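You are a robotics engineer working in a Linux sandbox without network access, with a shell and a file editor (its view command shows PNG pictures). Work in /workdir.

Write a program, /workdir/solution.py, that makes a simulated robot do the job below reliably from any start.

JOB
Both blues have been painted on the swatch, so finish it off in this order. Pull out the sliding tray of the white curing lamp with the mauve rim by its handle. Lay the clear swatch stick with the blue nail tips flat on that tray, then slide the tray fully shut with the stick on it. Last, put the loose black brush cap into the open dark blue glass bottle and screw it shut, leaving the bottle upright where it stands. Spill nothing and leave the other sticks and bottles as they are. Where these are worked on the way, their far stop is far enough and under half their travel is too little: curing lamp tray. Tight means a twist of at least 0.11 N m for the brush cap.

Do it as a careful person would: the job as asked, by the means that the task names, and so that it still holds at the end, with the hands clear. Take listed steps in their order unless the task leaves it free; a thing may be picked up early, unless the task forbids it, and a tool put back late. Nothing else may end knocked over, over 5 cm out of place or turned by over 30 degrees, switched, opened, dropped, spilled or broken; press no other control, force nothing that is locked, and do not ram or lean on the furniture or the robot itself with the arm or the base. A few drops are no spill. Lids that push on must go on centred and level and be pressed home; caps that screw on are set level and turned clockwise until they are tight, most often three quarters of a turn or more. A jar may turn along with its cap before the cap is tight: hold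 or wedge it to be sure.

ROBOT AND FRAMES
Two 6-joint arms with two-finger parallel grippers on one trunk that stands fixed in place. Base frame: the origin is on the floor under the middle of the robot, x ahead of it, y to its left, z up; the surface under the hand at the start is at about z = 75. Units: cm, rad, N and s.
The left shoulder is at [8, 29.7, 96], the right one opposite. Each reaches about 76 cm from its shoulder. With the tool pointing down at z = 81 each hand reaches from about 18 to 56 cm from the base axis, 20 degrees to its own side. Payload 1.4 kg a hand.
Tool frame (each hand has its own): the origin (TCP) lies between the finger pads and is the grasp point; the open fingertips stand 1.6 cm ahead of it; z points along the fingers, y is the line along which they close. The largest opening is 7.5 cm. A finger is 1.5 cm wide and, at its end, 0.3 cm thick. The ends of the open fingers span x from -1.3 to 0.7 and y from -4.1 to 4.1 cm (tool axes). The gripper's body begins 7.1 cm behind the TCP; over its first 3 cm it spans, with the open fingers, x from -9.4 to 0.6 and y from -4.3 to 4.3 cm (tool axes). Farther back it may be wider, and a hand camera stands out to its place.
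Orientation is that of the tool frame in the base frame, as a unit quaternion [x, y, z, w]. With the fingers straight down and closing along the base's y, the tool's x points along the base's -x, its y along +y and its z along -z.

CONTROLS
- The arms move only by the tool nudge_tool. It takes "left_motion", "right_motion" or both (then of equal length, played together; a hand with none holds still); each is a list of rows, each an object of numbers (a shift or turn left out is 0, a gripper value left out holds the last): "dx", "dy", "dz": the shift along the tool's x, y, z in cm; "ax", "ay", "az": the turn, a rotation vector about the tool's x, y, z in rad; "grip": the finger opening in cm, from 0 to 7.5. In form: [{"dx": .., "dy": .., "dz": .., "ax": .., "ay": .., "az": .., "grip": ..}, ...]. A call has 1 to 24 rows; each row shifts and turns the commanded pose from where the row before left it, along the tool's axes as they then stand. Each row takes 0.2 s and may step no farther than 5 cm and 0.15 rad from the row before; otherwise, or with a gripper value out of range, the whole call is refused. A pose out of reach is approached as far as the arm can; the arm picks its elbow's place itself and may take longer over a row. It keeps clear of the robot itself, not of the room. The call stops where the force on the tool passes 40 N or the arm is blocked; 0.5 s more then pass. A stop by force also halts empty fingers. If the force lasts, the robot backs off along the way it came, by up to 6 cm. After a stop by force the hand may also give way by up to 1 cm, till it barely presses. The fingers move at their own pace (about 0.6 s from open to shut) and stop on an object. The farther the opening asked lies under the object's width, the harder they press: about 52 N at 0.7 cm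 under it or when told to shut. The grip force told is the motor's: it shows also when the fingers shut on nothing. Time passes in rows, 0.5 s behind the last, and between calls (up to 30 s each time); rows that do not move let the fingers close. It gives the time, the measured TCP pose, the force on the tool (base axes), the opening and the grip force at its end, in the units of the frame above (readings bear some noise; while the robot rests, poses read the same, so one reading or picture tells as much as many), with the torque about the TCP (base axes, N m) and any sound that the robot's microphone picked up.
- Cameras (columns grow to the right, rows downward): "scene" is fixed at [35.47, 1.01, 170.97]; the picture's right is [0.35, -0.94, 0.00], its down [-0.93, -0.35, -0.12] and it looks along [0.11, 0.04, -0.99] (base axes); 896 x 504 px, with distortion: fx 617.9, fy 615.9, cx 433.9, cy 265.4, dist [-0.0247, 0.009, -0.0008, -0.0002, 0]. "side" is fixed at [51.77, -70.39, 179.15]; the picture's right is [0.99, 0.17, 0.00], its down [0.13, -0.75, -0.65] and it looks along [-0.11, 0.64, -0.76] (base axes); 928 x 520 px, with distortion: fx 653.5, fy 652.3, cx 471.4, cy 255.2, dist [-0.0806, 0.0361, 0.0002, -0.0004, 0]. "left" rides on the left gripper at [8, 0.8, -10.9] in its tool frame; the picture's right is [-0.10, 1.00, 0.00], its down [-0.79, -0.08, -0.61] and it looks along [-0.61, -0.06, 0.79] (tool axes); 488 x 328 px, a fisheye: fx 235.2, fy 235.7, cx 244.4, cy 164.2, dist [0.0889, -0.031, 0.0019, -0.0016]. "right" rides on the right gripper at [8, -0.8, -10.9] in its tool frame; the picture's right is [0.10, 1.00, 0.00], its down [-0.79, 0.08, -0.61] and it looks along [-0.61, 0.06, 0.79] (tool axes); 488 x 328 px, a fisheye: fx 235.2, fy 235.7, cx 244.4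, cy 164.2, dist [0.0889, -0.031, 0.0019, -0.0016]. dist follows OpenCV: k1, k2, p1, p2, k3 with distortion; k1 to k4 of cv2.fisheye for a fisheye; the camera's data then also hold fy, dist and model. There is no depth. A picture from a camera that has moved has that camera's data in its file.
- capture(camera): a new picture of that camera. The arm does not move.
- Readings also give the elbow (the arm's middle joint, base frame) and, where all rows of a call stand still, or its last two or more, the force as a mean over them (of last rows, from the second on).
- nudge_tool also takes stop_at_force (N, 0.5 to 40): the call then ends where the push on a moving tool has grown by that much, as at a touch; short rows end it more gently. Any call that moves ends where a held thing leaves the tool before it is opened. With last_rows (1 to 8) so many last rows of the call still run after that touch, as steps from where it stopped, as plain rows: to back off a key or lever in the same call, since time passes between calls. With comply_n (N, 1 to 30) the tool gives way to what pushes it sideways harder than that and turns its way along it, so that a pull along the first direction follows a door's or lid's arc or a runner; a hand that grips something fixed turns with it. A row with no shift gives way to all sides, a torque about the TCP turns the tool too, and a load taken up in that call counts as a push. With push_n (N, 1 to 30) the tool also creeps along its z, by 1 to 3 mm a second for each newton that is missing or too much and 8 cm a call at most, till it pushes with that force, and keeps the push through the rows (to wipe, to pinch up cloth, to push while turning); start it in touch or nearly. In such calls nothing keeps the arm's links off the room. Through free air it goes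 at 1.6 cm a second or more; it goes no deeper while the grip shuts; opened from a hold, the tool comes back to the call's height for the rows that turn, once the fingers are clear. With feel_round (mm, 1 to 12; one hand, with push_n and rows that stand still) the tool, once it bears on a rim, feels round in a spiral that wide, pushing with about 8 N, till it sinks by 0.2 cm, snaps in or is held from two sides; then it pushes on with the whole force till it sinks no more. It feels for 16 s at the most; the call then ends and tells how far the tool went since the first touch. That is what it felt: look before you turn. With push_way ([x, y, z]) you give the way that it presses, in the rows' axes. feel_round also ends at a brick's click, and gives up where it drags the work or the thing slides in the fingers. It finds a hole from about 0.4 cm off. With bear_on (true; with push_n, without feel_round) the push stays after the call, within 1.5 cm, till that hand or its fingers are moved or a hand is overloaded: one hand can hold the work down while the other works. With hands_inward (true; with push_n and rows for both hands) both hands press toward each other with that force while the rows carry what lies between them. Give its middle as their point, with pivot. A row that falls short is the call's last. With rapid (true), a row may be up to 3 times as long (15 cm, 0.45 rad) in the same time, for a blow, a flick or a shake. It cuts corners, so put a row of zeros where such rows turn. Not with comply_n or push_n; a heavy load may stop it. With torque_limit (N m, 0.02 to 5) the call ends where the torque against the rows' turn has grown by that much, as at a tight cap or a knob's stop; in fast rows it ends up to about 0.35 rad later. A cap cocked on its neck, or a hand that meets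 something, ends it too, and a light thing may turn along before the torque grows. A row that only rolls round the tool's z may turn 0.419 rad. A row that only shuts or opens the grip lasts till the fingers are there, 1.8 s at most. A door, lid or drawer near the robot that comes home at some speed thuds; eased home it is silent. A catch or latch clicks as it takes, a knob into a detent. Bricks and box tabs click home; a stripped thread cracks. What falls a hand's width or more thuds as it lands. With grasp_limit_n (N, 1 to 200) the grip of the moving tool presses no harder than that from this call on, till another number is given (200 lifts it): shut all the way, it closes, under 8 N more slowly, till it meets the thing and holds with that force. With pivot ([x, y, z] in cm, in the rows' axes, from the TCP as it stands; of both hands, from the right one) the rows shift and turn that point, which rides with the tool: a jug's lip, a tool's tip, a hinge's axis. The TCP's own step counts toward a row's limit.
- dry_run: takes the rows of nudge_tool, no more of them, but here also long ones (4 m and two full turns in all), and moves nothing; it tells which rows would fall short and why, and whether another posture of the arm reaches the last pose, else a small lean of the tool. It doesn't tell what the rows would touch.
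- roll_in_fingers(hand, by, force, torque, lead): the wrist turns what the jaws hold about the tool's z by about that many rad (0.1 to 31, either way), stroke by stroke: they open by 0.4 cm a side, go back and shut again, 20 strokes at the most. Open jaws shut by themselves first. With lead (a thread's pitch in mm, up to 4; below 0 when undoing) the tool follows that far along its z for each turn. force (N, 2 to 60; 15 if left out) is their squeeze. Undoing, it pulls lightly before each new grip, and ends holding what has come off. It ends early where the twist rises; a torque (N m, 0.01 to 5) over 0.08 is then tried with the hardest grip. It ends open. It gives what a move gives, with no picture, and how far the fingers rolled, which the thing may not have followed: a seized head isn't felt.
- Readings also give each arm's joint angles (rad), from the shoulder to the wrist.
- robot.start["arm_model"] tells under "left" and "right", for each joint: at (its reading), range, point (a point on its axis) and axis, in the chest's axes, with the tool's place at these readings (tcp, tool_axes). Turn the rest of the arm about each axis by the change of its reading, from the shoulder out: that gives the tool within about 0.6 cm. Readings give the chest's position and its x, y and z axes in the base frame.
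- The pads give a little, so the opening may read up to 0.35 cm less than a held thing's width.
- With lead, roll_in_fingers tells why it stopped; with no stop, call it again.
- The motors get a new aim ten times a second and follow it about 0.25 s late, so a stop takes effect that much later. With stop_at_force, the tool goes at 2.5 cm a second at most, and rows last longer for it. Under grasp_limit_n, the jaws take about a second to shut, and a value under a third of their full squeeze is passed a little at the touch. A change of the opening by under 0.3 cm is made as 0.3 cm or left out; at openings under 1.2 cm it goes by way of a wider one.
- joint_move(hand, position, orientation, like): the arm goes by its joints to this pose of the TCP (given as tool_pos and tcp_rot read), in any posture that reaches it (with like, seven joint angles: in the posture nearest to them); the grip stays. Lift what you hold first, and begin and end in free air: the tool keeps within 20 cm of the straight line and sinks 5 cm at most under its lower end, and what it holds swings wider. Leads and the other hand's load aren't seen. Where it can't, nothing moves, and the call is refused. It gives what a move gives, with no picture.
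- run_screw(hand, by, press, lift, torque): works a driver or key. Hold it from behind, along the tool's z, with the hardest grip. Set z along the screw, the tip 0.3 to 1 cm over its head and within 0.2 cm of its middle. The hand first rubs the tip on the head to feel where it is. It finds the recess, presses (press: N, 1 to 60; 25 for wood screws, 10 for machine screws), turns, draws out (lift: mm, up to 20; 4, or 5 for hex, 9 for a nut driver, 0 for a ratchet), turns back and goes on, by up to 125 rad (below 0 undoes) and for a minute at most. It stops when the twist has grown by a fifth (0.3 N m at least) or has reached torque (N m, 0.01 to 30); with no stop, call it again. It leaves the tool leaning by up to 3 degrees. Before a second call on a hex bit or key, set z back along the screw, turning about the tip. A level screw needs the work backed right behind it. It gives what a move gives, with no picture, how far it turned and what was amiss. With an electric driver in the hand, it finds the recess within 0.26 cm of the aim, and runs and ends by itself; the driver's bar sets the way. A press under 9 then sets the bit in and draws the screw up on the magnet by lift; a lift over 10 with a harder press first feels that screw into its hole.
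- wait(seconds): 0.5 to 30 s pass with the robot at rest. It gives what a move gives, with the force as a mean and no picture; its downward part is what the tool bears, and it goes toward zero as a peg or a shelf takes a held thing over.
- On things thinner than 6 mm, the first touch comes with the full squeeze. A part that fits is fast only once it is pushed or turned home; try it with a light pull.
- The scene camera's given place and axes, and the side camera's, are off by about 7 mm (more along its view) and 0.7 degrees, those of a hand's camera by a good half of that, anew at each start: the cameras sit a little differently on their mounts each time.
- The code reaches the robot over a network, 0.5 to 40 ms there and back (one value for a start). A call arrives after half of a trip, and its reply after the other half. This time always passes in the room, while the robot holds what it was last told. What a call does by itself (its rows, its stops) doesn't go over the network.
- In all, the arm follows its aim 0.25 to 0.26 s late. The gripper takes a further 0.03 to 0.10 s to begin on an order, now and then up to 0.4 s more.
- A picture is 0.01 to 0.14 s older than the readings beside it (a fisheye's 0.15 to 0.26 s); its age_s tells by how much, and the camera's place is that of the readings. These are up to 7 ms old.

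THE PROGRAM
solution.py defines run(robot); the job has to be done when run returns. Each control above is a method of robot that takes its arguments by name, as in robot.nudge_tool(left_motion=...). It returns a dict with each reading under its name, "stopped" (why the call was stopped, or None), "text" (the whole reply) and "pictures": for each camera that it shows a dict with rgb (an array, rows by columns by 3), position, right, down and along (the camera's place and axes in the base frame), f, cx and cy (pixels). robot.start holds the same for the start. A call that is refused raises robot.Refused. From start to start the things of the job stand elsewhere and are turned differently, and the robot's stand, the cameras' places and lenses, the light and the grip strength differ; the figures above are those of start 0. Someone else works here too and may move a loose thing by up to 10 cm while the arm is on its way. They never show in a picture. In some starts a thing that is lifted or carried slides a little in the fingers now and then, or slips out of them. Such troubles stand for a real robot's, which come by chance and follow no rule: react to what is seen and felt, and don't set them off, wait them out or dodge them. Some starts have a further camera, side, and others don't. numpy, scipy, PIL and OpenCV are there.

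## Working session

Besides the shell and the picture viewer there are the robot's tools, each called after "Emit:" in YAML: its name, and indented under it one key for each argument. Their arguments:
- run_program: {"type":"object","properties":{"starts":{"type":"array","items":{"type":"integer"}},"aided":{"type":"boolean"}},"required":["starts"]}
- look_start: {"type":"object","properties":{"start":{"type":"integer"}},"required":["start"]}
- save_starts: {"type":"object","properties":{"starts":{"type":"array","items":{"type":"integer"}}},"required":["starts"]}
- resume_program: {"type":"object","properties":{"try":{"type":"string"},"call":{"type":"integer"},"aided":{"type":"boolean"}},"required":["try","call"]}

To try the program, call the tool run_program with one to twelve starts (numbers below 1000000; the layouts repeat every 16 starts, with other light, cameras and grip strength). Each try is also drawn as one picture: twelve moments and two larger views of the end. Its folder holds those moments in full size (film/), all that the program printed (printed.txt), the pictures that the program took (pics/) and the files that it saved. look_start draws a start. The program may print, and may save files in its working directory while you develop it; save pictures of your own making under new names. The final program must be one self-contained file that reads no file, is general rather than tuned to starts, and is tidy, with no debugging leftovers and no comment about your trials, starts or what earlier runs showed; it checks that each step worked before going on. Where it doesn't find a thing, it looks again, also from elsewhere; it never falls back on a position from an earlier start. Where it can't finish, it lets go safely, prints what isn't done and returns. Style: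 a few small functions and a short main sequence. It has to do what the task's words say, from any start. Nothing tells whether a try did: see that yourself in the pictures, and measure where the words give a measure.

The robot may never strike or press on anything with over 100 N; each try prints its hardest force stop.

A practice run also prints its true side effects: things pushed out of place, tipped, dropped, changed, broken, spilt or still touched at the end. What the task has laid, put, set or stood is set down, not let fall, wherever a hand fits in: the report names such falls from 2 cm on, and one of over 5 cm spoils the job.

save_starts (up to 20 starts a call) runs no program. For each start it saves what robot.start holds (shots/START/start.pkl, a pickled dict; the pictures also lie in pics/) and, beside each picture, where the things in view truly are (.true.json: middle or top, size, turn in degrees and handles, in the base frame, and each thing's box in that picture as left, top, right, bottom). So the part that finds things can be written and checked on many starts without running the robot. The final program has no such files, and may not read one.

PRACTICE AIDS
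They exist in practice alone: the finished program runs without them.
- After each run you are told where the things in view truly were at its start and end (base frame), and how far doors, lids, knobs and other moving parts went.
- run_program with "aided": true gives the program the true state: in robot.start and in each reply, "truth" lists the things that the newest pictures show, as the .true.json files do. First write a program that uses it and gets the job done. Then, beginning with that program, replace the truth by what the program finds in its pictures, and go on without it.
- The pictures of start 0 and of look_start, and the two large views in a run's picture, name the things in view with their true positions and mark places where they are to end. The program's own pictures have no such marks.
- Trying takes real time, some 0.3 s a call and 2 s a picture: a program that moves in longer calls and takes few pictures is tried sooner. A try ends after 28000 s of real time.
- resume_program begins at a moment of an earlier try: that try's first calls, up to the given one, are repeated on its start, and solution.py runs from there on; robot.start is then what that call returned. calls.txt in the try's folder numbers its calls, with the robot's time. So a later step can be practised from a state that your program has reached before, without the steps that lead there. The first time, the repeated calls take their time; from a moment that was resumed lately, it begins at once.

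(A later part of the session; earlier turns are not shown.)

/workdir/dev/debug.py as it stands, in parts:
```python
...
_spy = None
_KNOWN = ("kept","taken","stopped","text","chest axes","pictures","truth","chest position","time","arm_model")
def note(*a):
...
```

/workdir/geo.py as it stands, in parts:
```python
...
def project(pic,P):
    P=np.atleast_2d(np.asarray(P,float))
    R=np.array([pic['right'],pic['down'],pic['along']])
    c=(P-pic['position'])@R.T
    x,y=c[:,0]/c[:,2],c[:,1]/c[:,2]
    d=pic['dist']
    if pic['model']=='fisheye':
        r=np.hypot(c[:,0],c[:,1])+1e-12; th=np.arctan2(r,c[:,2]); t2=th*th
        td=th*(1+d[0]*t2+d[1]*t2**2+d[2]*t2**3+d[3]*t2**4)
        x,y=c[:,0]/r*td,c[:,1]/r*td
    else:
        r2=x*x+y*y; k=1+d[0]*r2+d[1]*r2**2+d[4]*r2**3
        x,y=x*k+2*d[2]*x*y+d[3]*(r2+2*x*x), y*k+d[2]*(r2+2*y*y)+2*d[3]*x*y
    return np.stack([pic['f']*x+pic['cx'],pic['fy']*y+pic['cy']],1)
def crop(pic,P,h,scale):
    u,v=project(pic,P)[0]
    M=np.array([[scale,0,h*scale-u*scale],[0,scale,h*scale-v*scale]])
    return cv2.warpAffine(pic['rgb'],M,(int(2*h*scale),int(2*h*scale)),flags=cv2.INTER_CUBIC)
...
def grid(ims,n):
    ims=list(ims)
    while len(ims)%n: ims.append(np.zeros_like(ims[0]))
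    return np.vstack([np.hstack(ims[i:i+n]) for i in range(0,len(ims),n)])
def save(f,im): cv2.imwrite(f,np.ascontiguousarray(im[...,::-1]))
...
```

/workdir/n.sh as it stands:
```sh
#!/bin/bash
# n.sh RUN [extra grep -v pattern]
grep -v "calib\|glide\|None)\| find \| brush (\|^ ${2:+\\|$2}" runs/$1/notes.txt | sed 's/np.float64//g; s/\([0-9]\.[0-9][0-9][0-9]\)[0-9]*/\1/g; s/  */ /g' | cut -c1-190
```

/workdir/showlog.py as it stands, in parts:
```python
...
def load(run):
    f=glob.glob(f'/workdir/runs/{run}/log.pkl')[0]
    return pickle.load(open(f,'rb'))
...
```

Emit:
run_program:
  starts: [200,208,209,210,211,212,213,214,215]
  aided: true

```text
start 200: the program ran to its end; ended at 728 s after 629 calls; force stops 0; side effects: none; picture: runs/042_start200/film.png
truly, at the start (base frame, cm): curing lamp tray middle [65.7, 9.5, 76.2], slid to 0.0 (shut 0.0, open 12.5); blue swatch stick middle [25.8, 4.0, 75.2], turned -41.0 degrees; blue polish bottle middle [32.8, -10.2, 77.6], turned -151.0 degrees; brush cap middle [36.7, -15.2, 75.9], turned -90.0 degrees; practice tip stick middle [46.3, 35.3, 75.2], turned -90.0 degrees; practice tip stick middle [49.4, 35.2, 75.2], turned -92.0 degrees; practice tip stick middle [52.5, 34.0, 75.2], turned -89.0 degrees; thirty second button middle [62.5, 13.1, 84.3], slid to -0.0 (shut 0.0, open 0.2); yellow swatch stick middle [54.5, -7.4, 75.3], turned 179.0 degrees; dryer fan middle [62.6, 32.5, 83.2], turned to -0.0 degrees (shut 0.0, open 360.0); sixty second button middle [62.5, 9.5, 84.3], slid to -0.0 (shut 0.0, open 0.2); ninety-nine second button middle [62.5, 5.9, 84.3], slid to -0.0 (shut 0.0, open 0.2); nail dryer middle [63.0, 32.5, 79.9], turned -90.0 degrees; brush cap middle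 [52.8, -27.4, 76.0], turned -47.0 degrees; green swatch stick middle [53.1, -31.3, 75.3], turned -177.0 degrees; dryer switch middle [67.4, 26.7, 76.8], turned to -12.0 degrees (shut -12.0, open 12.0)
truly, at the end (base frame, cm): curing lamp tray middle [65.7, 9.6, 76.2], slid to 0.0 (shut 0.0, open 12.5); blue swatch stick middle [66.4, 9.4, 76.4], turned -51.0 degrees; curing lamp bed top [67.0, 9.6, 76.2], turned -91.0 degrees; blue polish bottle middle [33.2, -10.0, 77.6], turned -161.0 degrees; practice tip stick middle [46.3, 35.3, 75.2], turned -90.0 degrees; practice tip stick middle [49.4, 35.2, 75.2], turned -92.0 degrees; pink swatch stick middle [52.8, -42.2, 75.3], turned -179.0 degrees; purple swatch stick middle [52.6, -48.5, 75.3], turned -178.0 degrees; orange swatch stick middle [53.2, -45.3, 75.3], turned 178.0 degrees; brush cap middle [52.8, -27.4, 76.0], turned -47.0 degrees; lint-free wipe middle [50.6, -56.6, 75.0], its own corners [[47.2, -53.7, 75.0], [47.8, -59.9, 75.0], [54.0, -59.5, 75.0], [53.4, -53.3, 75.0]], 100% lying open; practice tip stick middle [52.5, 34.0, 75.2], turned -89.0 degrees; green swatch stick middle [53.1, -31.3, 75.3], turned -177.0 degrees; brush cap middle [33.2, -10.0, 79.2], turned -24.0 degrees; lint-free wipe middle [48.9, -64.1, 75.0], its own corners [[46.1, -60.6, 75.0], [45.5, -66.8, 75.1], [51.7, -67.6, 75.0], [52.3, -61.4, 75.1]], 100% lying open; dryer fan middle [62.6, 32.5, 83.2], turned to -0.0 degrees (shut 0.0, open 360.0)
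truly, parts that move: curing lamp tray slides from 0 (shut) to 125 (open) mm: 0 at the start, 0 to 123.5 on the way, 0 at the end; thirty second button slides from 0 (shut) to 2 (open) mm: -0 at the start, -0 to -0 on the way, -0 at the end; dryer fan turns from 0 (shut) to 360 (open) degrees: -0 at the start, -0 to -0 on the way, -0 at the end; sixty second button slides from 0 (shut) to 2 (open) mm: -0 at the start, -0 to -0 on the way, -0 at the end; ninety-nine second button slides from 0 (shut) to 2 (open) mm: -0 at the start, -0 to -0 on the way, -0 at the end; dryer switch turns from -12 (shut) to 12 (open) degrees: -12 at the start, -12 to -12 on the way, -12 at the end
Done.

start 208: the program ran to its end; ended at 784 s after 634 calls; force stops 0; side effects: none; picture: runs/042_start208/film.png
truly, at the start (base frame, cm): curing lamp tray middle [70.7, 14.5, 76.2], slid to 0.0 (shut 0.0, open 12.5); blue swatch stick middle [45.8, 19.4, 75.2], turned -151.0 degrees; curing lamp bed top [72.0, 14.5, 76.2], turned -90.0 degrees; blue polish bottle middle [46.3, 1.4, 77.6], turned -166.0 degrees; brush cap middle [41.7, -10.2, 75.9], turned -90.0 degrees; practice tip stick middle [51.3, 40.3, 75.2], turned -90.0 degrees; practice tip stick middle [54.4, 40.2, 75.2], turned -92.0 degrees; practice tip stick middle [57.5, 39.0, 75.2], turned -89.0 degrees; thirty second button middle [67.5, 18.1, 84.3], slid to -0.0 (shut 0.0, open 0.2); dryer fan middle [67.6, 37.5, 83.2], turned to -0.0 degrees (shut 0.0, open 360.0); sixty second button middle [67.5, 14.5, 84.3], slid to -0.0 (shut 0.0, open 0.2); ninety-nine second button middle [67.5, 10.9, 84.3], slid to -0.0 (shut 0.0, open 0.2); yellow swatch stick middle [59.5, -2.4, 75.3],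 turned 179.0 degrees; nail dryer middle [68.0, 37.5, 79.9], turned -90.0 degrees; brush cap middle [57.8, -22.4, 76.0], turned -47.0 degrees; dryer switch middle [72.4, 31.7, 76.8], turned to -12.0 degrees (shut -12.0, open 12.0)
truly, at the end (base frame, cm): curing lamp tray middle [70.7, 14.6, 76.2], slid to -0.0 (shut 0.0, open 12.5); blue swatch stick middle [71.1, 14.9, 76.4], turned 129.0 degrees; blue polish bottle middle [46.5, 1.9, 77.6], turned -168.0 degrees; practice tip stick middle [51.3, 40.3, 75.2], turned -90.0 degrees; practice tip stick middle [54.4, 40.2, 75.2], turned -92.0 degrees; purple swatch stick middle [57.6, -43.5, 75.3], turned -178.0 degrees; pink swatch stick middle [57.8, -37.2, 75.3], turned -179.0 degrees; lint-free wipe middle [55.6, -51.6, 75.0], its own corners [[52.2, -48.7, 75.0], [52.8, -54.9, 75.0], [59.0, -54.5, 75.0], [58.4, -48.3, 75.0]], 100% lying open; orange swatch stick middle [58.2, -40.3, 75.3], turned 178.0 degrees; practice tip stick middle [57.5, 39.0, 75.2], turned -89.0 degrees; lint-free wipe middle [53.9, -59.1, 75.0], its own corners [[51.1, -55.6, 75.0], [50.5, -61.8, 75.1], [56.7, -62.6, 75.0], [57.3, -56.4, 75.1]], 100% lying open; brush cap middle [57.8, -22.4, 76.0], turned -47.0 degrees; green swatch stick middle [58.1, -26.3, 75.3], turned -177.0 degrees; dryer fan middle [67.6, 37.5, 83.2], turned to -0.0 degrees (shut 0.0, open 360.0); cleanser dispenser lid middle [68.2, -52.5, 85.0], turned to 0.0 degrees (shut 0.0, open 125.0)
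truly, parts that move: curing lamp tray slides from 0 (shut) to 125 (open) mm: 0 at the start, 0 to 124.2 on the way, -0 at the end; thirty second button slides from 0 (shut) to 2 (open) mm: -0 at the start, -0 to -0 on the way, -0 at the end; dryer fan turns from 0 (shut) to 360 (open) degrees: -0 at the start, -0 to -0 on the way, -0 at the end; sixty second button slides from 0 (shut) to 2 (open) mm: -0 at the start, -0 to -0 on the way, -0 at the end; ninety-nine second button slides from 0 (shut) to 2 (open) mm: -0 at the start, -0 to -0 on the way, -0 at the end; dryer switch turns from -12 (shut) to 12 (open) degrees: -12 at the start, -12 to -12 on the way, -12 at the end; cleanser dispenser lid turns from 0 (shut) to 125 (open) degrees: 0 at the start, 0 to 0 on the way, 0 at the end
Done.

start 209: the program ran to its end; ended at 656 s after 539 calls; force stops 0; side effects: none; picture: runs/042_start209/film.png
truly, at the start (base frame, cm): curing lamp tray middle [70.7, 4.5, 76.2], slid to 0.0 (shut 0.0, open 12.5); blue swatch stick middle [30.8, 6.5, 75.2], turned -102.0 degrees; curing lamp bed top [72.0, 4.5, 76.2], turned -90.0 degrees; blue polish bottle middle [32.0, -10.4, 77.6], turned -91.0 degrees; brush cap middle [41.7, -20.2, 75.9], turned -90.0 degrees; yellow swatch stick middle [59.5, -12.4, 75.3], turned 179.0 degrees; practice tip stick middle [51.3, 30.3, 75.2], turned -90.0 degrees; brush cap middle [57.8, -32.4, 76.0], turned -47.0 degrees; practice tip stick middle [54.4, 30.2, 75.2], turned -92.0 degrees; spray bottle middle [61.6, 67.0, 100.5], turned -160.0 degrees; ninety-nine second button middle [67.5, 0.9, 84.3], slid to -0.0 (shut 0.0, open 0.2); green swatch stick middle [58.1, -36.3, 75.3], turned -177.0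 degrees; practice tip stick middle [57.5, 29.0, 75.2], turned -89.0 degrees; sixty second button middle [67.5, 4.5, 84.3], slid to -0.0 (shut 0.0, open 0.2); thirty second button middle [67.5, 8.1, 84.3], slid to -0.0 (shut 0.0, open 0.2); blue gel bottle middle [65.4, -33.9, 77.7], turned -4.0 degrees
truly, at the end (base frame, cm): curing lamp tray middle [70.7, 4.5, 76.2], slid to 0.0 (shut 0.0, open 12.5); blue swatch stick middle [71.5, 4.5, 76.4], turned -51.0 degrees; curing lamp bed top [72.0, 4.5, 76.2], turned -91.0 degrees; blue polish bottle middle [32.4, -10.1, 77.6], turned -90.0 degrees; practice tip stick middle [51.3, 30.3, 75.2], turned -90.0 degrees; brush cap middle [32.4, -10.1, 79.2], turned -14.0 degrees; brush cap middle [57.8, -32.4, 76.0], turned -47.0 degrees; practice tip stick middle [54.4, 30.2, 75.2], turned -92.0 degrees; pink swatch stick middle [57.8, -47.2, 75.3], turned -179.0 degrees; green swatch stick middle [58.1, -36.3, 75.3], turned -177.0 degrees; orange swatch stick middle [58.1, -50.3, 75.3], turned 178.0 degrees; purple swatch stick middle [57.5, -53.5, 75.3], turned -178.0 degrees; practice tip stick middle [57.5, 29.0, 75.2], turned -89.0 degrees; spray bottle middle [61.6, 67.0, 100.5], turned -160.0 degrees; lint-free wipe middle [55.6, -61.6, 75.0], its own corners [[52.2, -58.7, 75.0], [52.8, -64.9, 75.0], [59.0, -64.5, 75.0], [58.4, -58.3, 75.0]], 100% lying open; brush cap middle [68.1, -39.6, 79.3], turned -117.0 degrees
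truly, parts that move: curing lamp tray slides from 0 (shut) to 125 (open) mm: 0 at the start, 0 to 122.1 on the way, 0 at the end; ninety-nine second button slides from 0 (shut) to 2 (open) mm: -0 at the start, -0 to -0 on the way, -0 at the end; sixty second button slides from 0 (shut) to 2 (open) mm: -0 at the start, -0 to -0 on the way, -0 at the end; thirty second button slides from 0 (shut) to 2 (open) mm: -0 at the start, -0 to -0 on the way, -0 at the end; dryer fan turns from 0 (shut) to 360 (open) degrees: -0 at the start, -0 to -0 on the way, -0 at the end; dryer switch turns from -12 (shut) to 12 (open) degrees: -12 at the start, -12 to -12 on the way, -12 at the end
Done.

start 210: the program ran to its end; ended at 729 s after 572 calls; force stops 0; side effects: none; picture: runs/042_start210/film.png
truly, at the start (base frame, cm): curing lamp tray middle [70.7, 9.5, 76.2], slid to 0.0 (shut 0.0, open 12.5); blue swatch stick middle [32.1, 6.1, 75.2], turned -165.0 degrees; curing lamp bed top [72.0, 9.5, 76.2], turned -90.0 degrees; blue polish bottle middle [43.3, -6.2, 77.6], turned 44.0 degrees; brush cap middle [41.7, -15.2, 75.9], turned -90.0 degrees; practice tip stick middle [51.3, 35.3, 75.2], turned -90.0 degrees; brush cap middle [57.8, -27.4, 76.0], turned -47.0 degrees; practice tip stick middle [54.4, 35.2, 75.2], turned -92.0 degrees; thirty second button middle [67.5, 13.1, 84.3], slid to -0.0 (shut 0.0, open 0.2); yellow swatch stick middle [59.5, -7.4, 75.3], turned 179.0 degrees; sixty second button middle [67.5, 9.5, 84.3], slid to -0.0 (shut 0.0, open 0.2); ninety-nine second button middle [67.5, 5.9, 84.3], slid to -0.0 (shut 0.0, open 0.2); practice tip stick middle [57.5, 34.0, 75.2], turned -89.0 degrees; green swatch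 stick middle [58.1, -31.3, 75.3], turned -177.0 degrees; dryer fan middle [67.6, 32.5, 83.2], turned to -0.0 degrees (shut 0.0, open 360.0)
truly, at the end (base frame, cm): curing lamp tray middle [70.9, 9.5, 76.2], slid to -0.0 (shut 0.0, open 12.5); blue swatch stick middle [74.7, 7.2, 76.4], turned -50.0 degrees; curing lamp bed top [72.2, 9.5, 76.2], turned -91.0 degrees; blue polish bottle middle [43.5, -6.1, 77.6], turned 34.0 degrees; practice tip stick middle [51.3, 35.3, 75.2], turned -90.0 degrees; practice tip stick middle [54.4, 35.2, 75.2], turned -92.0 degrees; pink swatch stick middle [57.8, -42.2, 75.3], turned -179.0 degrees; purple swatch stick middle [57.6, -48.5, 75.3], turned -178.0 degrees; orange swatch stick middle [58.2, -45.3, 75.3], turned 178.0 degrees; practice tip stick middle [57.5, 34.0, 75.2], turned -89.0 degrees; brush cap middle [57.8, -27.4, 76.0], turned -47.0 degrees; lint-free wipe middle [55.6, -56.6, 75.0], its own corners [[52.2, -53.7, 75.0], [52.8, -59.9, 75.0], [59.0, -59.5, 75.0], [58.4, -53.3, 75.0]], 100% lying open; green swatch stick middle [58.1, -31.3, 75.3], turned -177.0 degrees; lint-free wipe middle [53.9, -64.1, 75.0], its own corners [[51.1, -60.6, 75.0], [50.5, -66.8, 75.1], [56.7, -67.6, 75.0], [57.3, -61.4, 75.1]], 100% lying open; brush cap middle [43.5, -6.1, 79.2], turned -10.0 degrees; dryer fan middle [67.6, 32.5, 83.2], turned to -0.0 degrees (shut 0.0, open 360.0)
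truly, parts that move: curing lamp tray slides from 0 (shut) to 125 (open) mm: 0 at the start, 0 to 121.4 on the way, -0 at the end; thirty second button slides from 0 (shut) to 2 (open) mm: -0 at the start, -0 to -0 on the way, -0 at the end; sixty second button slides from 0 (shut) to 2 (open) mm: -0 at the start, -0 to -0 on the way, -0 at the end; ninety-nine second button slides from 0 (shut) to 2 (open) mm: -0 at the start, -0 to -0 on the way, -0 at the end; dryer fan turns from 0 (shut) to 360 (open) degrees: -0 at the start, -0 to -0 on the way, -0 at the end; dryer switch turns from -12 (shut) to 12 (open) degrees: -12 at the start, -12 to -12 on the way, -12 at the end
Done.

start 211: the program ran to its end; ended at 883 s after 679 calls; force stops 0; side effects: none; picture: runs/042_start211/film.png
truly, at the start (base frame, cm): curing lamp tray middle [70.7, 14.5, 76.2], slid to 0.0 (shut 0.0, open 12.5); blue swatch stick middle [35.1, 25.3, 75.2], turned -42.0 degrees; curing lamp bed top [72.0, 14.5, 76.2], turned -90.0 degrees; blue polish bottle middle [39.4, -16.6, 77.6], turned -28.0 degrees; brush cap middle [41.7, -10.2, 75.9], turned -90.0 degrees; practice tip stick middle [51.3, 40.3, 75.2], turned -90.0 degrees; practice tip stick middle [54.4, 40.2, 75.2], turned -92.0 degrees; thirty second button middle [67.5, 18.1, 84.3], slid to -0.0 (shut 0.0, open 0.2); sixty second button middle [67.5, 14.5, 84.3], slid to -0.0 (shut 0.0, open 0.2); practice tip stick middle [57.5, 39.0, 75.2], turned -89.0 degrees; ninety-nine second button middle [67.5, 10.9, 84.3], slid to -0.0 (shut 0.0, open 0.2); yellow swatch stick middle [59.5, -2.4, 75.3], turned 179.0 degrees; dryer fan middle [67.6, 37.5, 83.2], turned to -0.0 degrees (shut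 0.0, open 360.0); nail dryer middle [68.0, 37.5, 79.9], turned -90.0 degrees; gel curing lamp middle [73.0, 14.5, 79.6], turned -90.0 degrees; brush cap middle [57.8, -22.4, 76.0], turned -47.0 degrees
truly, at the end (base frame, cm): curing lamp tray middle [70.5, 14.7, 76.2], slid to 0.0 (shut 0.0, open 12.5); blue swatch stick middle [73.0, 12.4, 76.4], turned -52.0 degrees; blue polish bottle middle [39.7, -15.6, 77.6], turned -38.0 degrees; practice tip stick middle [51.3, 40.3, 75.2], turned -90.0 degrees; brush cap middle [39.7, -15.6, 79.2], turned -17.0 degrees; practice tip stick middle [54.4, 40.2, 75.2], turned -92.0 degrees; purple swatch stick middle [57.6, -43.5, 75.3], turned -178.0 degrees; pink swatch stick middle [57.8, -37.2, 75.3], turned -179.0 degrees; practice tip stick middle [57.5, 39.0, 75.2], turned -89.0 degrees; orange swatch stick middle [58.2, -40.3, 75.3], turned 178.0 degrees; lint-free wipe middle [53.9, -59.1, 75.0], its own corners [[51.1, -55.6, 75.0], [50.5, -61.8, 75.1], [56.7, -62.6, 75.0], [57.3, -56.4, 75.1]], 100% lying open; brush cap middle [57.8, -22.4, 76.0], turned -47.0 degrees; green swatch stick middle [58.1, -26.3, 75.3], turned -177.0 degrees; dryer fan middle [67.6, 37.5, 83.2], turned to -0.0 degrees (shut 0.0, open 360.0); cleanser dispenser lid middle [68.2, -52.5, 85.0], turned to 0.0 degrees (shut 0.0, open 125.0)
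truly, parts that move: curing lamp tray slides from 0 (shut) to 125 (open) mm: 0 at the start, 0 to 111 on the way, 0 at the end; thirty second button slides from 0 (shut) to 2 (open) mm: -0 at the start, -0 to -0 on the way, -0 at the end; sixty second button slides from 0 (shut) to 2 (open) mm: -0 at the start, -0 to -0 on the way, -0 at the end; ninety-nine second button slides from 0 (shut) to 2 (open) mm: -0 at the start, -0 to -0 on the way, -0 at the end; dryer fan turns from 0 (shut) to 360 (open) degrees: -0 at the start, -0 to -0 on the way, -0 at the end; dryer switch turns from -12 (shut) to 12 (open) degrees: -12 at the start, -12 to -12 on the way, -12 at the end; cleanser dispenser lid turns from 0 (shut) to 125 (open) degrees: 0 at the start, 0 to 0 on the way, 0 at the end
Done.

start 212: the program ran to its end; ended at 774 s after 630 calls; force stops 0; side effects: none; picture: runs/042_start212/film.png
truly, at the start (base frame, cm): curing lamp tray middle [70.7, 9.5, 76.2], slid to 0.0 (shut 0.0, open 12.5); blue swatch stick middle [34.0, 10.5, 75.2], turned 149.0 degrees; blue polish bottle middle [31.8, -7.5, 77.6], turned 12.0 degrees; brush cap middle [41.7, -15.2, 75.9], turned -90.0 degrees; practice tip stick middle [51.3, 35.3, 75.2], turned -90.0 degrees; yellow swatch stick middle [59.5, -7.4, 75.3], turned 179.0 degrees; practice tip stick middle [54.4, 35.2, 75.2], turned -92.0 degrees; brush cap middle [57.8, -27.4, 76.0], turned -47.0 degrees; practice tip stick middle [57.5, 34.0, 75.2], turned -89.0 degrees; green swatch stick middle [58.1, -31.3, 75.3], turned -177.0 degrees; ninety-nine second button middle [67.5, 5.9, 84.3], slid to -0.0 (shut 0.0, open 0.2); sixty second button middle [67.5, 9.5, 84.3], slid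 to -0.0 (shut 0.0, open 0.2); spray bottle middle [61.6, 72.0, 100.5], turned -160.0 degrees; blue gel bottle middle [65.4, -28.9, 77.7], turned -4.0 degrees; thirty second button middle [67.5, 13.1, 84.3], slid to -0.0 (shut 0.0, open 0.2); flowered work mat middle [65.8, -28.0, 75.1], turned -90.0 degrees
truly, at the end (base frame, cm): curing lamp tray middle [70.4, 9.5, 76.2], slid to 0.0 (shut 0.0, open 12.5); blue swatch stick middle [71.2, 9.7, 76.4], turned 129.0 degrees; curing lamp bed top [71.7, 9.5, 76.2], turned -91.0 degrees; blue polish bottle middle [31.9, -7.1, 77.6], turned 7.0 degrees; practice tip stick middle [51.3, 35.3, 75.2], turned -90.0 degrees; practice tip stick middle [54.4, 35.2, 75.2], turned -92.0 degrees; pink swatch stick middle [57.8, -42.2, 75.3], turned -179.0 degrees; purple swatch stick middle [57.6, -48.5, 75.3], turned -178.0 degrees; orange swatch stick middle [58.2, -45.3, 75.3], turned 178.0 degrees; practice tip stick middle [57.5, 34.0, 75.2], turned -89.0 degrees; brush cap middle [31.9, -7.1, 79.2], turned -5.0 degrees; brush cap middle [57.8, -27.4, 76.0], turned -47.0 degrees; green swatch stick middle [58.1, -31.3, 75.3], turned -177.0 degrees; lint-free wipe middle [55.6, -56.6, 75.0], its own corners [[52.2, -53.7, 75.0], [52.8, -59.8, 75.0], [59.0, -59.5, 75.0], [58.4, -53.3, 75.0]], 100% lying open; lint-free wipe middle [53.9, -64.1, 75.0], its own corners [[51.1, -60.6, 75.0], [50.5, -66.8, 75.1], [56.7, -67.6, 75.0], [57.3, -61.4, 75.1]], 100% lying open; dryer fan middle [67.6, 32.5, 83.2], turned to -0.0 degrees (shut 0.0, open 360.0)
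truly, parts that move: curing lamp tray slides from 0 (shut) to 125 (open) mm: 0 at the start, 0 to 121 on the way, 0 at the end; ninety-nine second button slides from 0 (shut) to 2 (open) mm: -0 at the start, -0 to -0 on the way, -0 at the end; sixty second button slides from 0 (shut) to 2 (open) mm: -0 at the start, -0 to -0 on the way, -0 at the end; thirty second button slides from 0 (shut) to 2 (open) mm: -0 at the start, -0 to -0 on the way, -0 at the end; dryer fan turns from 0 (shut) to 360 (open) degrees: -0 at the start, -0 to -0 on the way, -0 at the end; dryer switch turns from -12 (shut) to 12 (open) degrees: -12 at the start, -12 to -12 on the way, -12 at the end
Done.

start 213: the program ran to its end; ended at 671 s after 545 calls; force stops 0; side effects: none; picture: runs/042_start213/film.png
truly, at the start (base frame, cm): curing lamp tray middle [70.7, 4.5, 76.2], slid to 0.0 (shut 0.0, open 12.5); blue swatch stick middle [28.2, 13.2, 75.2], turned 93.0 degrees; curing lamp bed top [72.0, 4.5, 76.2], turned -90.0 degrees; blue polish bottle middle [31.5, -14.3, 77.6], turned -42.0 degrees; brush cap middle [41.7, -20.2, 75.9], turned -90.0 degrees; practice tip stick middle [51.3, 30.3, 75.2], turned -90.0 degrees; yellow swatch stick middle [59.5, -12.4, 75.3], turned 179.0 degrees; practice tip stick middle [54.4, 30.2, 75.2], turned -92.0 degrees; practice tip stick middle [57.5, 29.0, 75.2], turned -89.0 degrees; brush cap middle [57.8, -32.4, 76.0], turned -47.0 degrees; thirty second button middle [67.5, 8.1, 84.3], slid to -0.0 (shut 0.0, open 0.2); green swatch stick middle [58.1, -36.3, 75.3], turned -177.0 degrees; sixty second button middle [67.5, 4.5, 84.3], slid to -0.0 (shut 0.0, open 0.2); ninety-nine second button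 middle [67.5, 0.9, 84.3], slid to -0.0 (shut 0.0, open 0.2); dryer fan middle [67.6, 27.5, 83.2], turned to -0.0 degrees (shut 0.0, open 360.0); blue gel bottle middle [65.4, -33.9, 77.7], turned -4.0 degrees
truly, at the end (base frame, cm): curing lamp tray middle [70.5, 4.6, 76.2], slid to -0.0 (shut 0.0, open 12.5); blue swatch stick middle [70.6, 4.9, 76.4], turned 130.0 degrees; curing lamp bed top [71.7, 4.6, 76.2], turned -91.0 degrees; blue polish bottle middle [31.8, -13.9, 77.6], turned -53.0 degrees; brush cap middle [31.8, -13.9, 79.2], turned -26.0 degrees; practice tip stick middle [51.3, 30.3, 75.2], turned -90.0 degrees; practice tip stick middle [54.4, 30.2, 75.2], turned -92.0 degrees; brush cap middle [57.8, -32.4, 76.0], turned -47.0 degrees; pink swatch stick middle [57.8, -47.2, 75.3], turned -179.0 degrees; green swatch stick middle [58.1, -36.3, 75.3], turned -177.0 degrees; practice tip stick middle [57.5, 29.0, 75.2], turned -89.0 degrees; spray bottle middle [61.6, 67.0, 100.5], turned -160.0 degrees; lint-free wipe middle [55.6, -61.6, 75.0], its own corners [[52.2, -58.7, 75.0], [52.8, -64.9, 75.0], [59.0, -64.5, 75.0], [58.4, -58.3, 75.0]], 100% lying open; brush cap middle [68.1, -39.6, 79.3], turned -117.0 degrees
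truly, parts that move: curing lamp tray slides from 0 (shut) to 125 (open) mm: 0 at the start, 0 to 118 on the way, -0 at the end; thirty second button slides from 0 (shut) to 2 (open) mm: -0 at the start, -0 to -0 on the way, -0 at the end; sixty second button slides from 0 (shut) to 2 (open) mm: -0 at the start, -0 to -0 on the way, -0 at the end; ninety-nine second button slides from 0 (shut) to 2 (open) mm: -0 at the start, -0 to -0 on the way, -0 at the end; dryer fan turns from 0 (shut) to 360 (open) degrees: -0 at the start, -0 to -0 on the way, -0 at the end; dryer switch turns from -12 (shut) to 12 (open) degrees: -12 at the start, -12 to -12 on the way, -12 at the end
Done.

start 214: the program ran to its end; ended at 656 s after 429 calls; force stops 0; side effects: swatch blue doesn't lie flat; picture: runs/042_start214/film.png
truly, at the start (base frame, cm): curing lamp tray middle [70.7, 14.5, 76.2], slid to 0.0 (shut 0.0, open 12.5); blue swatch stick middle [35.9, 24.7, 75.2], turned 13.0 degrees; curing lamp bed top [72.0, 14.5, 76.2], turned -90.0 degrees; blue polish bottle middle [39.3, -1.8, 77.6], turned -28.0 degrees; brush cap middle [41.7, -10.2, 75.9], turned -90.0 degrees; practice tip stick middle [51.3, 40.3, 75.2], turned -90.0 degrees; thirty second button middle [67.5, 18.1, 84.3], slid to -0.0 (shut 0.0, open 0.2); sixty second button middle [67.5, 14.5, 84.3], slid to -0.0 (shut 0.0, open 0.2); ninety-nine second button middle [67.5, 10.9, 84.3], slid to -0.0 (shut 0.0, open 0.2); practice tip stick middle [54.4, 40.2, 75.2], turned -92.0 degrees; practice tip stick middle [57.5, 39.0, 75.2], turned -89.0 degrees; yellow swatch stick middle [59.5, -2.4, 75.3], turned 179.0 degrees; dryer fan middle [67.6, 37.5, 83.2], turned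 to -0.0 degrees (shut 0.0, open 360.0); brush cap middle [57.8, -22.4, 76.0], turned -47.0 degrees; gel curing lamp middle [73.0, 14.5, 79.6], turned -90.0 degrees; nail dryer middle [68.0, 37.5, 79.9], turned -90.0 degrees
truly, at the end (base frame, cm): curing lamp tray middle [57.9, 14.6, 76.2], slid to 12.35 (shut 0.0, open 12.5); blue swatch stick middle [37.5, 29.8, 75.2], turned -69.0 degrees; curing lamp bed top [59.2, 14.6, 76.2], turned -90.0 degrees; blue polish bottle middle [39.3, -1.8, 77.6], turned -28.0 degrees; practice tip stick middle [51.3, 40.3, 75.2], turned -90.0 degrees; practice tip stick middle [54.4, 40.2, 75.2], turned -92.0 degrees; practice tip stick middle [57.5, 39.0, 75.2], turned -89.0 degrees; purple swatch stick middle [57.6, -43.5, 75.3], turned -178.0 degrees; pink swatch stick middle [57.8, -37.2, 75.3], turned -179.0 degrees; lint-free wipe middle [55.6, -51.6, 75.0], its own corners [[52.2, -48.7, 75.0], [52.8, -54.8, 75.0], [59.0, -54.5, 75.0], [58.4, -48.3, 75.0]], 100% lying open; orange swatch stick middle [58.2, -40.3, 75.3], turned 178.0 degrees; lint-free wipe middle [53.9, -59.1, 75.0], its own corners [[51.1, -55.6, 75.0], [50.5, -61.8, 75.1], [56.7, -62.6, 75.0], [57.3, -56.4, 75.1]], 100% lying open; brush cap middle [57.8, -22.4, 76.0], turned -47.0 degrees; green swatch stick middle [58.1, -26.3, 75.3], turned -177.0 degrees; brush cap middle [41.7, -10.2, 75.9], turned -90.0 degrees; dryer fan middle [67.6, 37.5, 83.2], turned to -0.0 degrees (shut 0.0, open 360.0)
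truly, parts that move: curing lamp tray slides from 0 (shut) to 125 (open) mm: 0 at the start, 0 to 123.6 on the way, 123.5 at the end; thirty second button slides from 0 (shut) to 2 (open) mm: -0 at the start, -0 to -0 on the way, -0 at the end; sixty second button slides from 0 (shut) to 2 (open) mm: -0 at the start, -0 to -0 on the way, -0 at the end; ninety-nine second button slides from 0 (shut) to 2 (open) mm: -0 at the start, -0 to -0 on the way, -0 at the end; dryer fan turns from 0 (shut) to 360 (open) degrees: -0 at the start, -0 to -0 on the way, -0 at the end; dryer switch turns from -12 (shut) to 12 (open) degrees: -12 at the start, -12 to -12 on the way, -12 at the end
load_lamp: the swatch stick can't be found
load_lamp: the swatch stick can't be found
load_lamp: the swatch stick can't be found
load_lamp: the swatch stick can't be found
Not done: shut the stick into the lamp, put the cap into the bottle, screw the cap tight

start 215: the program ran to its end; ended at 664 s after 547 calls; force stops 0; side effects: none; picture: runs/042_start215/film.png
truly, at the start (base frame, cm): curing lamp tray middle [70.7, 9.5, 76.2], slid to 0.0 (shut 0.0, open 12.5); blue swatch stick middle [38.2, 20.4, 75.2], turned -88.0 degrees; curing lamp bed top [72.0, 9.5, 76.2], turned -90.0 degrees; blue polish bottle middle [36.6, -9.5, 77.6], turned 46.0 degrees; brush cap middle [41.7, -15.2, 75.9], turned -90.0 degrees; practice tip stick middle [51.3, 35.3, 75.2], turned -90.0 degrees; practice tip stick middle [54.4, 35.2, 75.2], turned -92.0 degrees; thirty second button middle [67.5, 13.1, 84.3], slid to -0.0 (shut 0.0, open 0.2); sixty second button middle [67.5, 9.5, 84.3], slid to -0.0 (shut 0.0, open 0.2); ninety-nine second button middle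 [67.5, 5.9, 84.3], slid to -0.0 (shut 0.0, open 0.2); practice tip stick middle [57.5, 34.0, 75.2], turned -89.0 degrees; yellow swatch stick middle [59.5, -7.4, 75.3], turned 179.0 degrees; dryer fan middle [67.6, 32.5, 83.2], turned to -0.0 degrees (shut 0.0, open 360.0); brush cap middle [57.8, -27.4, 76.0], turned -47.0 degrees
truly, at the end (base frame, cm): curing lamp tray middle [70.7, 9.5, 76.2], slid to 0.0 (shut 0.0, open 12.5); blue swatch stick middle [69.2, 7.7, 76.4], turned -49.0 degrees; curing lamp bed top [72.0, 9.5, 76.2], turned -91.0 degrees; blue polish bottle middle [36.9, -9.2, 77.6], turned 35.0 degrees; practice tip stick middle [51.3, 35.3, 75.2], turned -90.0 degrees; practice tip stick middle [54.4, 35.2, 75.2], turned -92.0 degrees; pink swatch stick middle [57.8, -42.2, 75.3], turned -179.0 degrees; brush cap middle [36.9, -9.2, 79.2], turned -12.0 degrees; purple swatch stick middle [57.6, -48.5, 75.3], turned -178.0 degrees; orange swatch stick middle [58.2, -45.3, 75.3], turned 178.0 degrees; practice tip stick middle [57.5, 34.0, 75.2], turned -89.0 degrees; brush cap middle [57.8, -27.4, 76.0], turned -47.0 degrees; green swatch stick middle [58.1, -31.3, 75.3], turned -177.0 degrees; lint-free wipe middle [55.6, -56.6, 75.0], its own corners [[52.2, -53.7, 75.0], [52.8, -59.9, 75.0], [59.0, -59.5, 75.0], [58.4, -53.3, 75.0]], 100% lying open; lint-free wipe middle [53.9, -64.1, 75.0], its own corners [[51.1, -60.6, 75.0], [50.5, -66.8, 75.1], [56.7, -67.6, 75.0], [57.3, -61.4, 75.1]], 100% lying open; dryer fan middle [67.6, 32.5, 83.2], turned to -0.0 degrees (shut 0.0, open 360.0)
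truly, parts that move: curing lamp tray slides from 0 (shut) to 125 (open) mm: 0 at the start, 0 to 119.1 on the way, 0 at the end; thirty second button slides from 0 (shut) to 2 (open) mm: -0 at the start, -0 to -0 on the way, -0 at the end; sixty second button slides from 0 (shut) to 2 (open) mm: -0 at the start, -0 to -0 on the way, -0 at the end; ninety-nine second button slides from 0 (shut) to 2 (open) mm: -0 at the start, -0 to -0 on the way, -0 at the end; dryer fan turns from 0 (shut) to 360 (open) degrees: -0 at the start, -0 to -0 on the way, -0 at the end; dryer switch turns from -12 (shut) to 12 (open) degrees: -12 at the start, -12 to -12 on the way, -12 at the end
Done.
```

```bash
cd /workdir; ./s.sh 042 | cut -c1-420; ./n.sh 042_start214 | sed -n 3,40p | grep -v " bear "; cat > /tmp/a.py <<'E'
import sys; sys.path.insert(0,'/workdir')
from dev.layouts import *
def show(run,i0,i1):
    log=load(run)
    for i in range(i0,i1):
        n,k,r=log[i]
        rows=k.get('left_motion',[])
        s=[t for t in r.get('truth',[]) if t['name']=='blue swatch stick']
        print(i,n,len(rows),rows[0].get('grip','') if rows else '',{a:b for a,b in k.items() if 'motion' not in a},'t%.1f'%r['time'],r.get('left_tool_pos'),r.get('left_opening'),r.get('left_grasp_force'),(r.get('stopped') or '')[:60],r.get('heard'),(s[0]['centre'],s[0]['yaw'],s[0]['tilt']) if s else '')
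show(sys.argv[1],int(sys.argv[2]),int(sys.argv[3]))
E
cp /tmp/a.py dev/calls.py
```

```text
042_start200 L8 |0 |48 p-0.17 tray 12.3 lamp 56.5 F7.3/3.0 p12.11 took1.04 STOP155:left tool took1.01 took1.02 bed0.88 p12.15 tray -0.0 lamp 56.8 F-9.1/5.0 p-0.13 |305 took1.78 took1.74 m m d0.7 d0.8 d4.9 |430 0.02 0.06 0.08 0.07 0.06 0.05 0.04 0.06 0.10 0.23 0.25 end cap [33.2, -10.0, 79.2] 82.7 0 -24.0 bottle [33.2, -10.0, 77.6] 0 -161.0
042_start208 L0 |0 |48 took0.96 p-0.29 tray 12.4 lamp 61.5 F7.2/2.2 p11.98 took1.00 bed0.82 p12.02 251 thud tray -0.0 lamp 61.8 F-9.4/4.7 p-0.13 |276 took1.74 m m d2.5 d2.0 d4.8 |441 0.02 0.06 0.07 0.05 0.07 0.05 0.07 0.05 0.24 0.33 end cap [46.5, 1.9, 79.2] 82.7 0 -2.0 bottle [46.5, 1.9, 77.6] 0 -168.0
042_start209 L1 |0 |48 p-0.13 tray 12.2 lamp 61.7 F6.4/3.5 p12.07 took1.04 bed0.88 p12.07 223 thud tray -0.0 lamp 61.8 F-7.7/4.5 p-0.25 |248 took1.74 m m d4.6 |343 0.02 0.04 0.05 0.05 0.04 0.04 0.06 0.06 0.07 0.23 0.26 end cap [32.4, -10.1, 79.2] 82.7 0 -14.0 bottle [32.4, -10.1, 77.6] 0 -90.0
042_start210 L2 |0 |48 p-0.13 tray 12.1 lamp 61.5 F8.3/2.8 p12.27 took1.04 took0.99 bed0.88 p12.18 tray -0.0 lamp 62.0 F-10.2/4.9 p-0.25 |280 took1.74 m m d0.7 d5.0 |376 0.03 0.05 0.04 0.06 0.07 0.05 0.03 0.06 0.22 0.25 end cap [43.5, -6.1, 79.2] 82.7 0 -10.0 bottle [43.5, -6.1, 77.6] 0 34.0
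042_start211 L3 |0 |48 p-0.33 tray 11.1 lamp 60.4 F8.2/1.3 p10.86 took1.02 bed0.87 p10.82 222 thud tray -0.0 lamp 61.5 F-10.6/5.0 p-0.17 |247 took1.75 m m d0.5 d0.5 d4.0 m m d1.9 d4.9 |477 0.05 0.07 0.03 0.08 0.06 0.05 0.05 0.04 0.24 0.24 end cap [39.7, -15.6, 79.2] 82.7 0 -17.0 bottle [39.7, -15.6, 77.6] 0 -38.0
042_start212 L4 |0 |48 p-0.21 tray 12.1 lamp 61.3 F7.6/2.6 p11.82 took1.03 took1.03 bed0.84 p11.86 255 thud tray -0.0 lamp 61.5 F-10.2/5.2 p-0.13 |280 took1.75 m m d0.8 d0.7 d0.7 m d0.7 d0.8 d4.8 |417 0.04 0.07 0.07 0.09 0.08 0.07 0.06 0.08 0.10 0.07 0.07 0.16 0.26 0.31 end cap [31.9, -7.1, 79.2] 82.7 0 -5.0 bottle [31.9, -7.1, 77.6] 0 7.0
042_start213 L5 |0 |48 p-0.17 tray 11.8 lamp 61.1 F7.7/2.8 p11.52 took1.02 bed0.83 p11.60 tray -0.0 lamp 61.5 F-9.9/5.0 p-0.17 |247 took1.74 m m d0.5 d0.5 d4.8 |340 0.02 0.05 0.07 0.06 0.05 0.05 0.06 0.06 0.05 0.19 0.31 0.38 end cap [31.8, -13.9, 79.2] 82.7 0 -26.0 bottle [31.8, -13.9, 77.6] 0 -53.0
042_start214 L6 |0 |48 p-0.29 tray 12.3 lamp 61.2 F8.0/2.4 p12.11 took0.97 took1.01 STOP184:left tool bed0.00 240FAILED load_lamp the swatch stick can't be found p12.15 bed0.00 301FAILED load_lamp the swatch stick can't be found p12.11 bed0.00 362FAILED load_lamp the swatch stick can't be found p12.14 bed0.00 423FAILED load_lamp the swatch stick can't be found end cap [41.7, -10.2, 75.9] 77.1 91 -90.0 bottle [39.3, -
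042_start215 L7 |0 |48 p-0.17 tray 11.9 lamp 61.7 F6.8/3.3 p11.65 took0.97 bed0.87 p11.65 221 thud tray -0.0 lamp 61.8 F-9.0/4.9 p-0.08 |246 took1.74 m m d0.7 d0.6 d4.9 |341 0.04 0.07 0.10 0.08 0.06 0.04 0.07 0.09 0.08 0.20 0.27 0.35 end cap [36.9, -9.2, 79.2] 82.7 0 -12.0 bottle [36.9, -9.2, 77.6] 0 35.0
57 sight lamp's rim 0.847 [61.38 14.55 75. 0.5 ]
61 sight tray's handle 0.733 [61.67 14.59 75. 0.5 ]
61 pulled -0.290
76 slow fingers 0 0.04
87 hold [66.77 8.19 83.71] [ 0.09 -0.01 -0.49] [-3.9 -1.4 7.3]
114 LAMP all 12.35 [[48.9, 14.6, 76.0]] [-1.0, 0.0, -0.03]
114 held [66.89 8.25 83.8 ] [-1.4 -0.5 7.6]
127 sight lamp's rim 0.901 [60.88 14.63 75. 0. ]
131 sight tray's handle 0.814 [48.77 14.67 75. 0.5 ]
131 pulled 12.109
146 approach swatch stick 0.875 [35.7 24.83 75. 14. ] [35.62 24.58 75. 14. ]
154 touch [ 0.28 -0.12 -0.02] [-0.7 0.1 6.8]
155 took 0.97 26.0 [ 0.24 -0.02 -0.03]
158 lower 0.5 [ 0.48 -0.32 0.16] [-2.6 -1.1 6.3]
159 lower 1.0 [ 0.52 -0.31 0.13] [-2. 0.5 13. ]
159 laid [36.4 28.68 74.93] [-2. 0.5 13. ]
173 approach swatch stick 0.879 [ 36.21 28.33 75. -70. ] [ 36. 28.29 75. -69.5 ]
181 touch [0.22 0.06 0.03] [-2.7 -0.7 8.6]
182 took 1.01 9.1 [-0.05 -0.06 0.04]
184 STOP nudge_tool stopped in row 3 (left hand): the held thing left the tool; the commanded pose is now the measured one
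184 
192 on bed 0.0 -4.060 8.539 -6.938 -6.938 -179.5
240 FAILED load_lamp the swatch stick can't be found
241 TRUE failed cap [41.7, -10.2, 75.9] 77.1 91 -90.0 bottle [39.3, -1.8, 77.6] 0 -28.0
245 sight lamp's rim 0.885 [60.92 14.76 75. 1. ]
249 sight tray's handle 0.806 [48.77 14.67 75. 0. ]
249 pulled 12.147
```

```bash
cd /workdir && python3 dev/calls.py 042_start214 178 190; echo; python3 dev/calls.py 042_start200 152 158; echo;  python3 dev/calls.py 041_start205 179 186; echo; python3 dev/calls.py 039_start111 368 378;  cat > /tmp/a.py <<'E'
import sys; sys.path.insert(0,'/workdir')
from dev.layouts import *
from geo import *
log=load('042_start214'); ims=[]
for i,(n,k,r) in enumerate(log):
    if n!='capture' or i<170 or i>240: continue
    c,p=list(r['pictures'].items())[0]
    uv=project(p,[37.5,29.8,75.2])[0]
    if 20<uv[0]<p['rgb'].shape[1]-20 and 20<uv[1]<p['rgb'].shape[0]-20 and (np.array([37.5,29.8,75])-p['position'])@p['along']>0:
        im=crop(p,[37.5,29.8,75.2],60,3).copy(); cv2.putText(im,f'{i} {c}',(5,20),0,.6,(255,0,0),2); ims.append(im)
save('/tmp/v.png',grid(ims[:8],4))
E
python3 /tmp/a.py
```

```text
178 nudge_tool 1  {} t247.5 [35.85, 29.25, 77.53] 2.81 0.1  None ([36.2, 28.3, 75.2], -70.0, 0)
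179 nudge_tool 1  {} t248.2 [35.97, 29.38, 76.95] 2.81 0.1  None ([36.2, 28.3, 75.2], -70.0, 0)
180 nudge_tool 3  {} t249.3 [36.04, 29.39, 76.58] 2.81 0.2  None ([36.2, 28.3, 75.2], -70.0, 0)
181 nudge_tool 1  {} t250.2 [36.03, 29.42, 76.55] 2.81 0.0  None ([36.2, 28.3, 75.2], -70.0, 0)
182 nudge_tool 1 0.8699999999999999 {'grasp_limit_n': 200} t251.2 [35.77, 29.3, 76.55] 1.01 9.1  None ([36.1, 28.2, 75.2], -69.0, 0)
183 nudge_tool 1  {} t251.9 [35.93, 29.33, 76.55] 1.01 9.4  None ([36.2, 28.2, 75.2], -69.0, 0)
184 nudge_tool 3  {} t253.1 [36.42, 29.38, 79.79] 0.86 0.1 stopped in row 3 (left hand): the held thing left the tool;  None ([37.5, 29.8, 75.2], -69.0, 157)
185 nudge_tool 1 2.8 {'grasp_limit_n': 200} t254.0 [36.41, 29.38, 79.77] 2.85 0.1  None ([37.5, 29.8, 75.2], -69.0, 169)
186 nudge_tool 2  {} t254.9 [36.16, 29.26, 82.39] 2.85 0.0  None ([37.5, 29.8, 75.2], -69.0, 169)
187 nudge_tool 3  {} t256.1 [36.17, 29.24, 87.83] 2.85 0.0  None ([37.5, 29.8, 75.2], -69.0, 169)
188 nudge_tool 1 7.5 {'grasp_limit_n': 200} t257.2 [36.31, 29.32, 88.02] 7.49 0.2  None ([37.5, 29.8, 75.2], -69.0, 169)
189 nudge_tool 21  {} t261.9 [49.16, 16.0, 89.44] 7.49 0.0  None ([37.5, 29.8, 75.2], -69.0, 169)

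152 nudge_tool 3  {} t218.5 [30.07, 1.05, 77.04] 2.85 0.1  None ([25.8, 4.0, 75.2], -41.0, 0)
153 nudge_tool 1  {} t219.2 [30.08, 1.03, 77.02] 2.85 0.0  None ([25.8, 4.0, 75.2], -41.0, 0)
154 nudge_tool 1 0.8699999999999999 {'grasp_limit_n': 200} t220.1 [30.03, 0.85, 77.0] 1.04 9.4  None ([25.8, 4.0, 75.2], -42.0, 0)
155 nudge_tool 17  {} t222.3 [33.1, 6.8, 77.32] 0.94 0.0 stopped in row 7 (left hand): the held thing left the tool;  None ([29.4, 10.0, 75.2], -55.0, 0)
156 nudge_tool 1 2.8 {'grasp_limit_n': 200} t223.2 [33.15, 6.81, 77.36] 2.85 0.2  None ([28.9, 9.6, 75.2], -56.0, 0)
157 nudge_tool 2  {} t224.1 [33.12, 6.75, 79.97] 2.85 0.1  None ([28.9, 9.6, 75.2], -56.0, 0)

179 nudge_tool 1  {} t251.6 [37.14, 23.83, 76.69] 2.86 0.1  None ([37.1, 23.4, 75.2], 110.0, 0)
180 nudge_tool 1 0.8699999999999999 {'grasp_limit_n': 200} t252.8 [37.24, 23.79, 76.72] 0.96 29.9  None ([37.1, 23.4, 75.2], 110.0, 0)
181 nudge_tool 1  {} t253.5 [37.54, 23.77, 76.74] 0.96 29.6  None ([37.4, 23.4, 75.2], 110.0, 1)
182 nudge_tool 3  {} t254.6 [37.59, 23.84, 79.85] 0.96 29.9  None ([37.4, 23.4, 78.2], 110.0, 1)
183 nudge_tool 21  {} t259.5 [55.67, 11.87, 80.29] 0.96 0.0 stopped in row 19 (left hand): the held thing left the tool; None ([54.1, 13.0, 76.9], 126.0, 6)
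184 nudge_tool 1 2.8 {'grasp_limit_n': 200} t260.4 [55.68, 11.91, 80.28] 2.76 0.1  None ([54.1, 13.0, 76.9], 126.0, 6)
185 nudge_tool 2  {} t261.3 [55.58, 11.91, 83.53] 2.76 0.0  None ([54.1, 13.0, 76.9], 126.0, 6)

368 nudge_tool 3  {} t468.4 [34.32, 22.4, 76.61] 2.8 0.1  None ([34.0, 21.4, 75.2], -110.0, 0)
369 nudge_tool 1  {} t469.1 [34.31, 22.38, 76.6] 2.8 0.1  None ([34.0, 21.4, 75.2], -110.0, 0)
370 nudge_tool 1 0.8699999999999999 {'grasp_limit_n': 200} t470.0 [34.1, 22.45, 76.6] 1.01 13.7  None ([34.0, 21.4, 75.2], -110.0, 0)
371 nudge_tool 1  {} t470.7 [34.08, 22.45, 76.61] 1.01 13.4  None ([34.0, 21.3, 75.2], -110.0, 0)
372 nudge_tool 2  {} t471.6 [34.58, 22.42, 78.48] 1.01 13.4  None ([34.5, 21.3, 77.0], -110.0, 1)
373 nudge_tool 14  {} t475.2 [34.93, 7.63, 78.29] 0.77 0.2 stopped in row 14 (left hand): the held thing left the tool; None ([33.3, 9.2, 75.2], -105.0, 169)
374 nudge_tool 1 2.8 {'grasp_limit_n': 200} t476.1 [34.95, 7.64, 78.29] 2.76 0.0  None ([33.3, 9.2, 75.2], -105.0, 169)
375 nudge_tool 2  {} t477.0 [34.75, 7.72, 81.67] 2.76 0.1  None ([33.3, 9.2, 75.2], -105.0, 169)
376 nudge_tool 3  {} t478.1 [34.69, 7.79, 88.29] 2.76 0.0  None ([33.3, 9.2, 75.2], -105.0, 169)
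377 nudge_tool 1 7.5 {'grasp_limit_n': 200} t479.1 [34.7, 7.74, 88.45] 7.49 0.0  None ([33.3, 9.2, 75.2], -105.0, 169)
```

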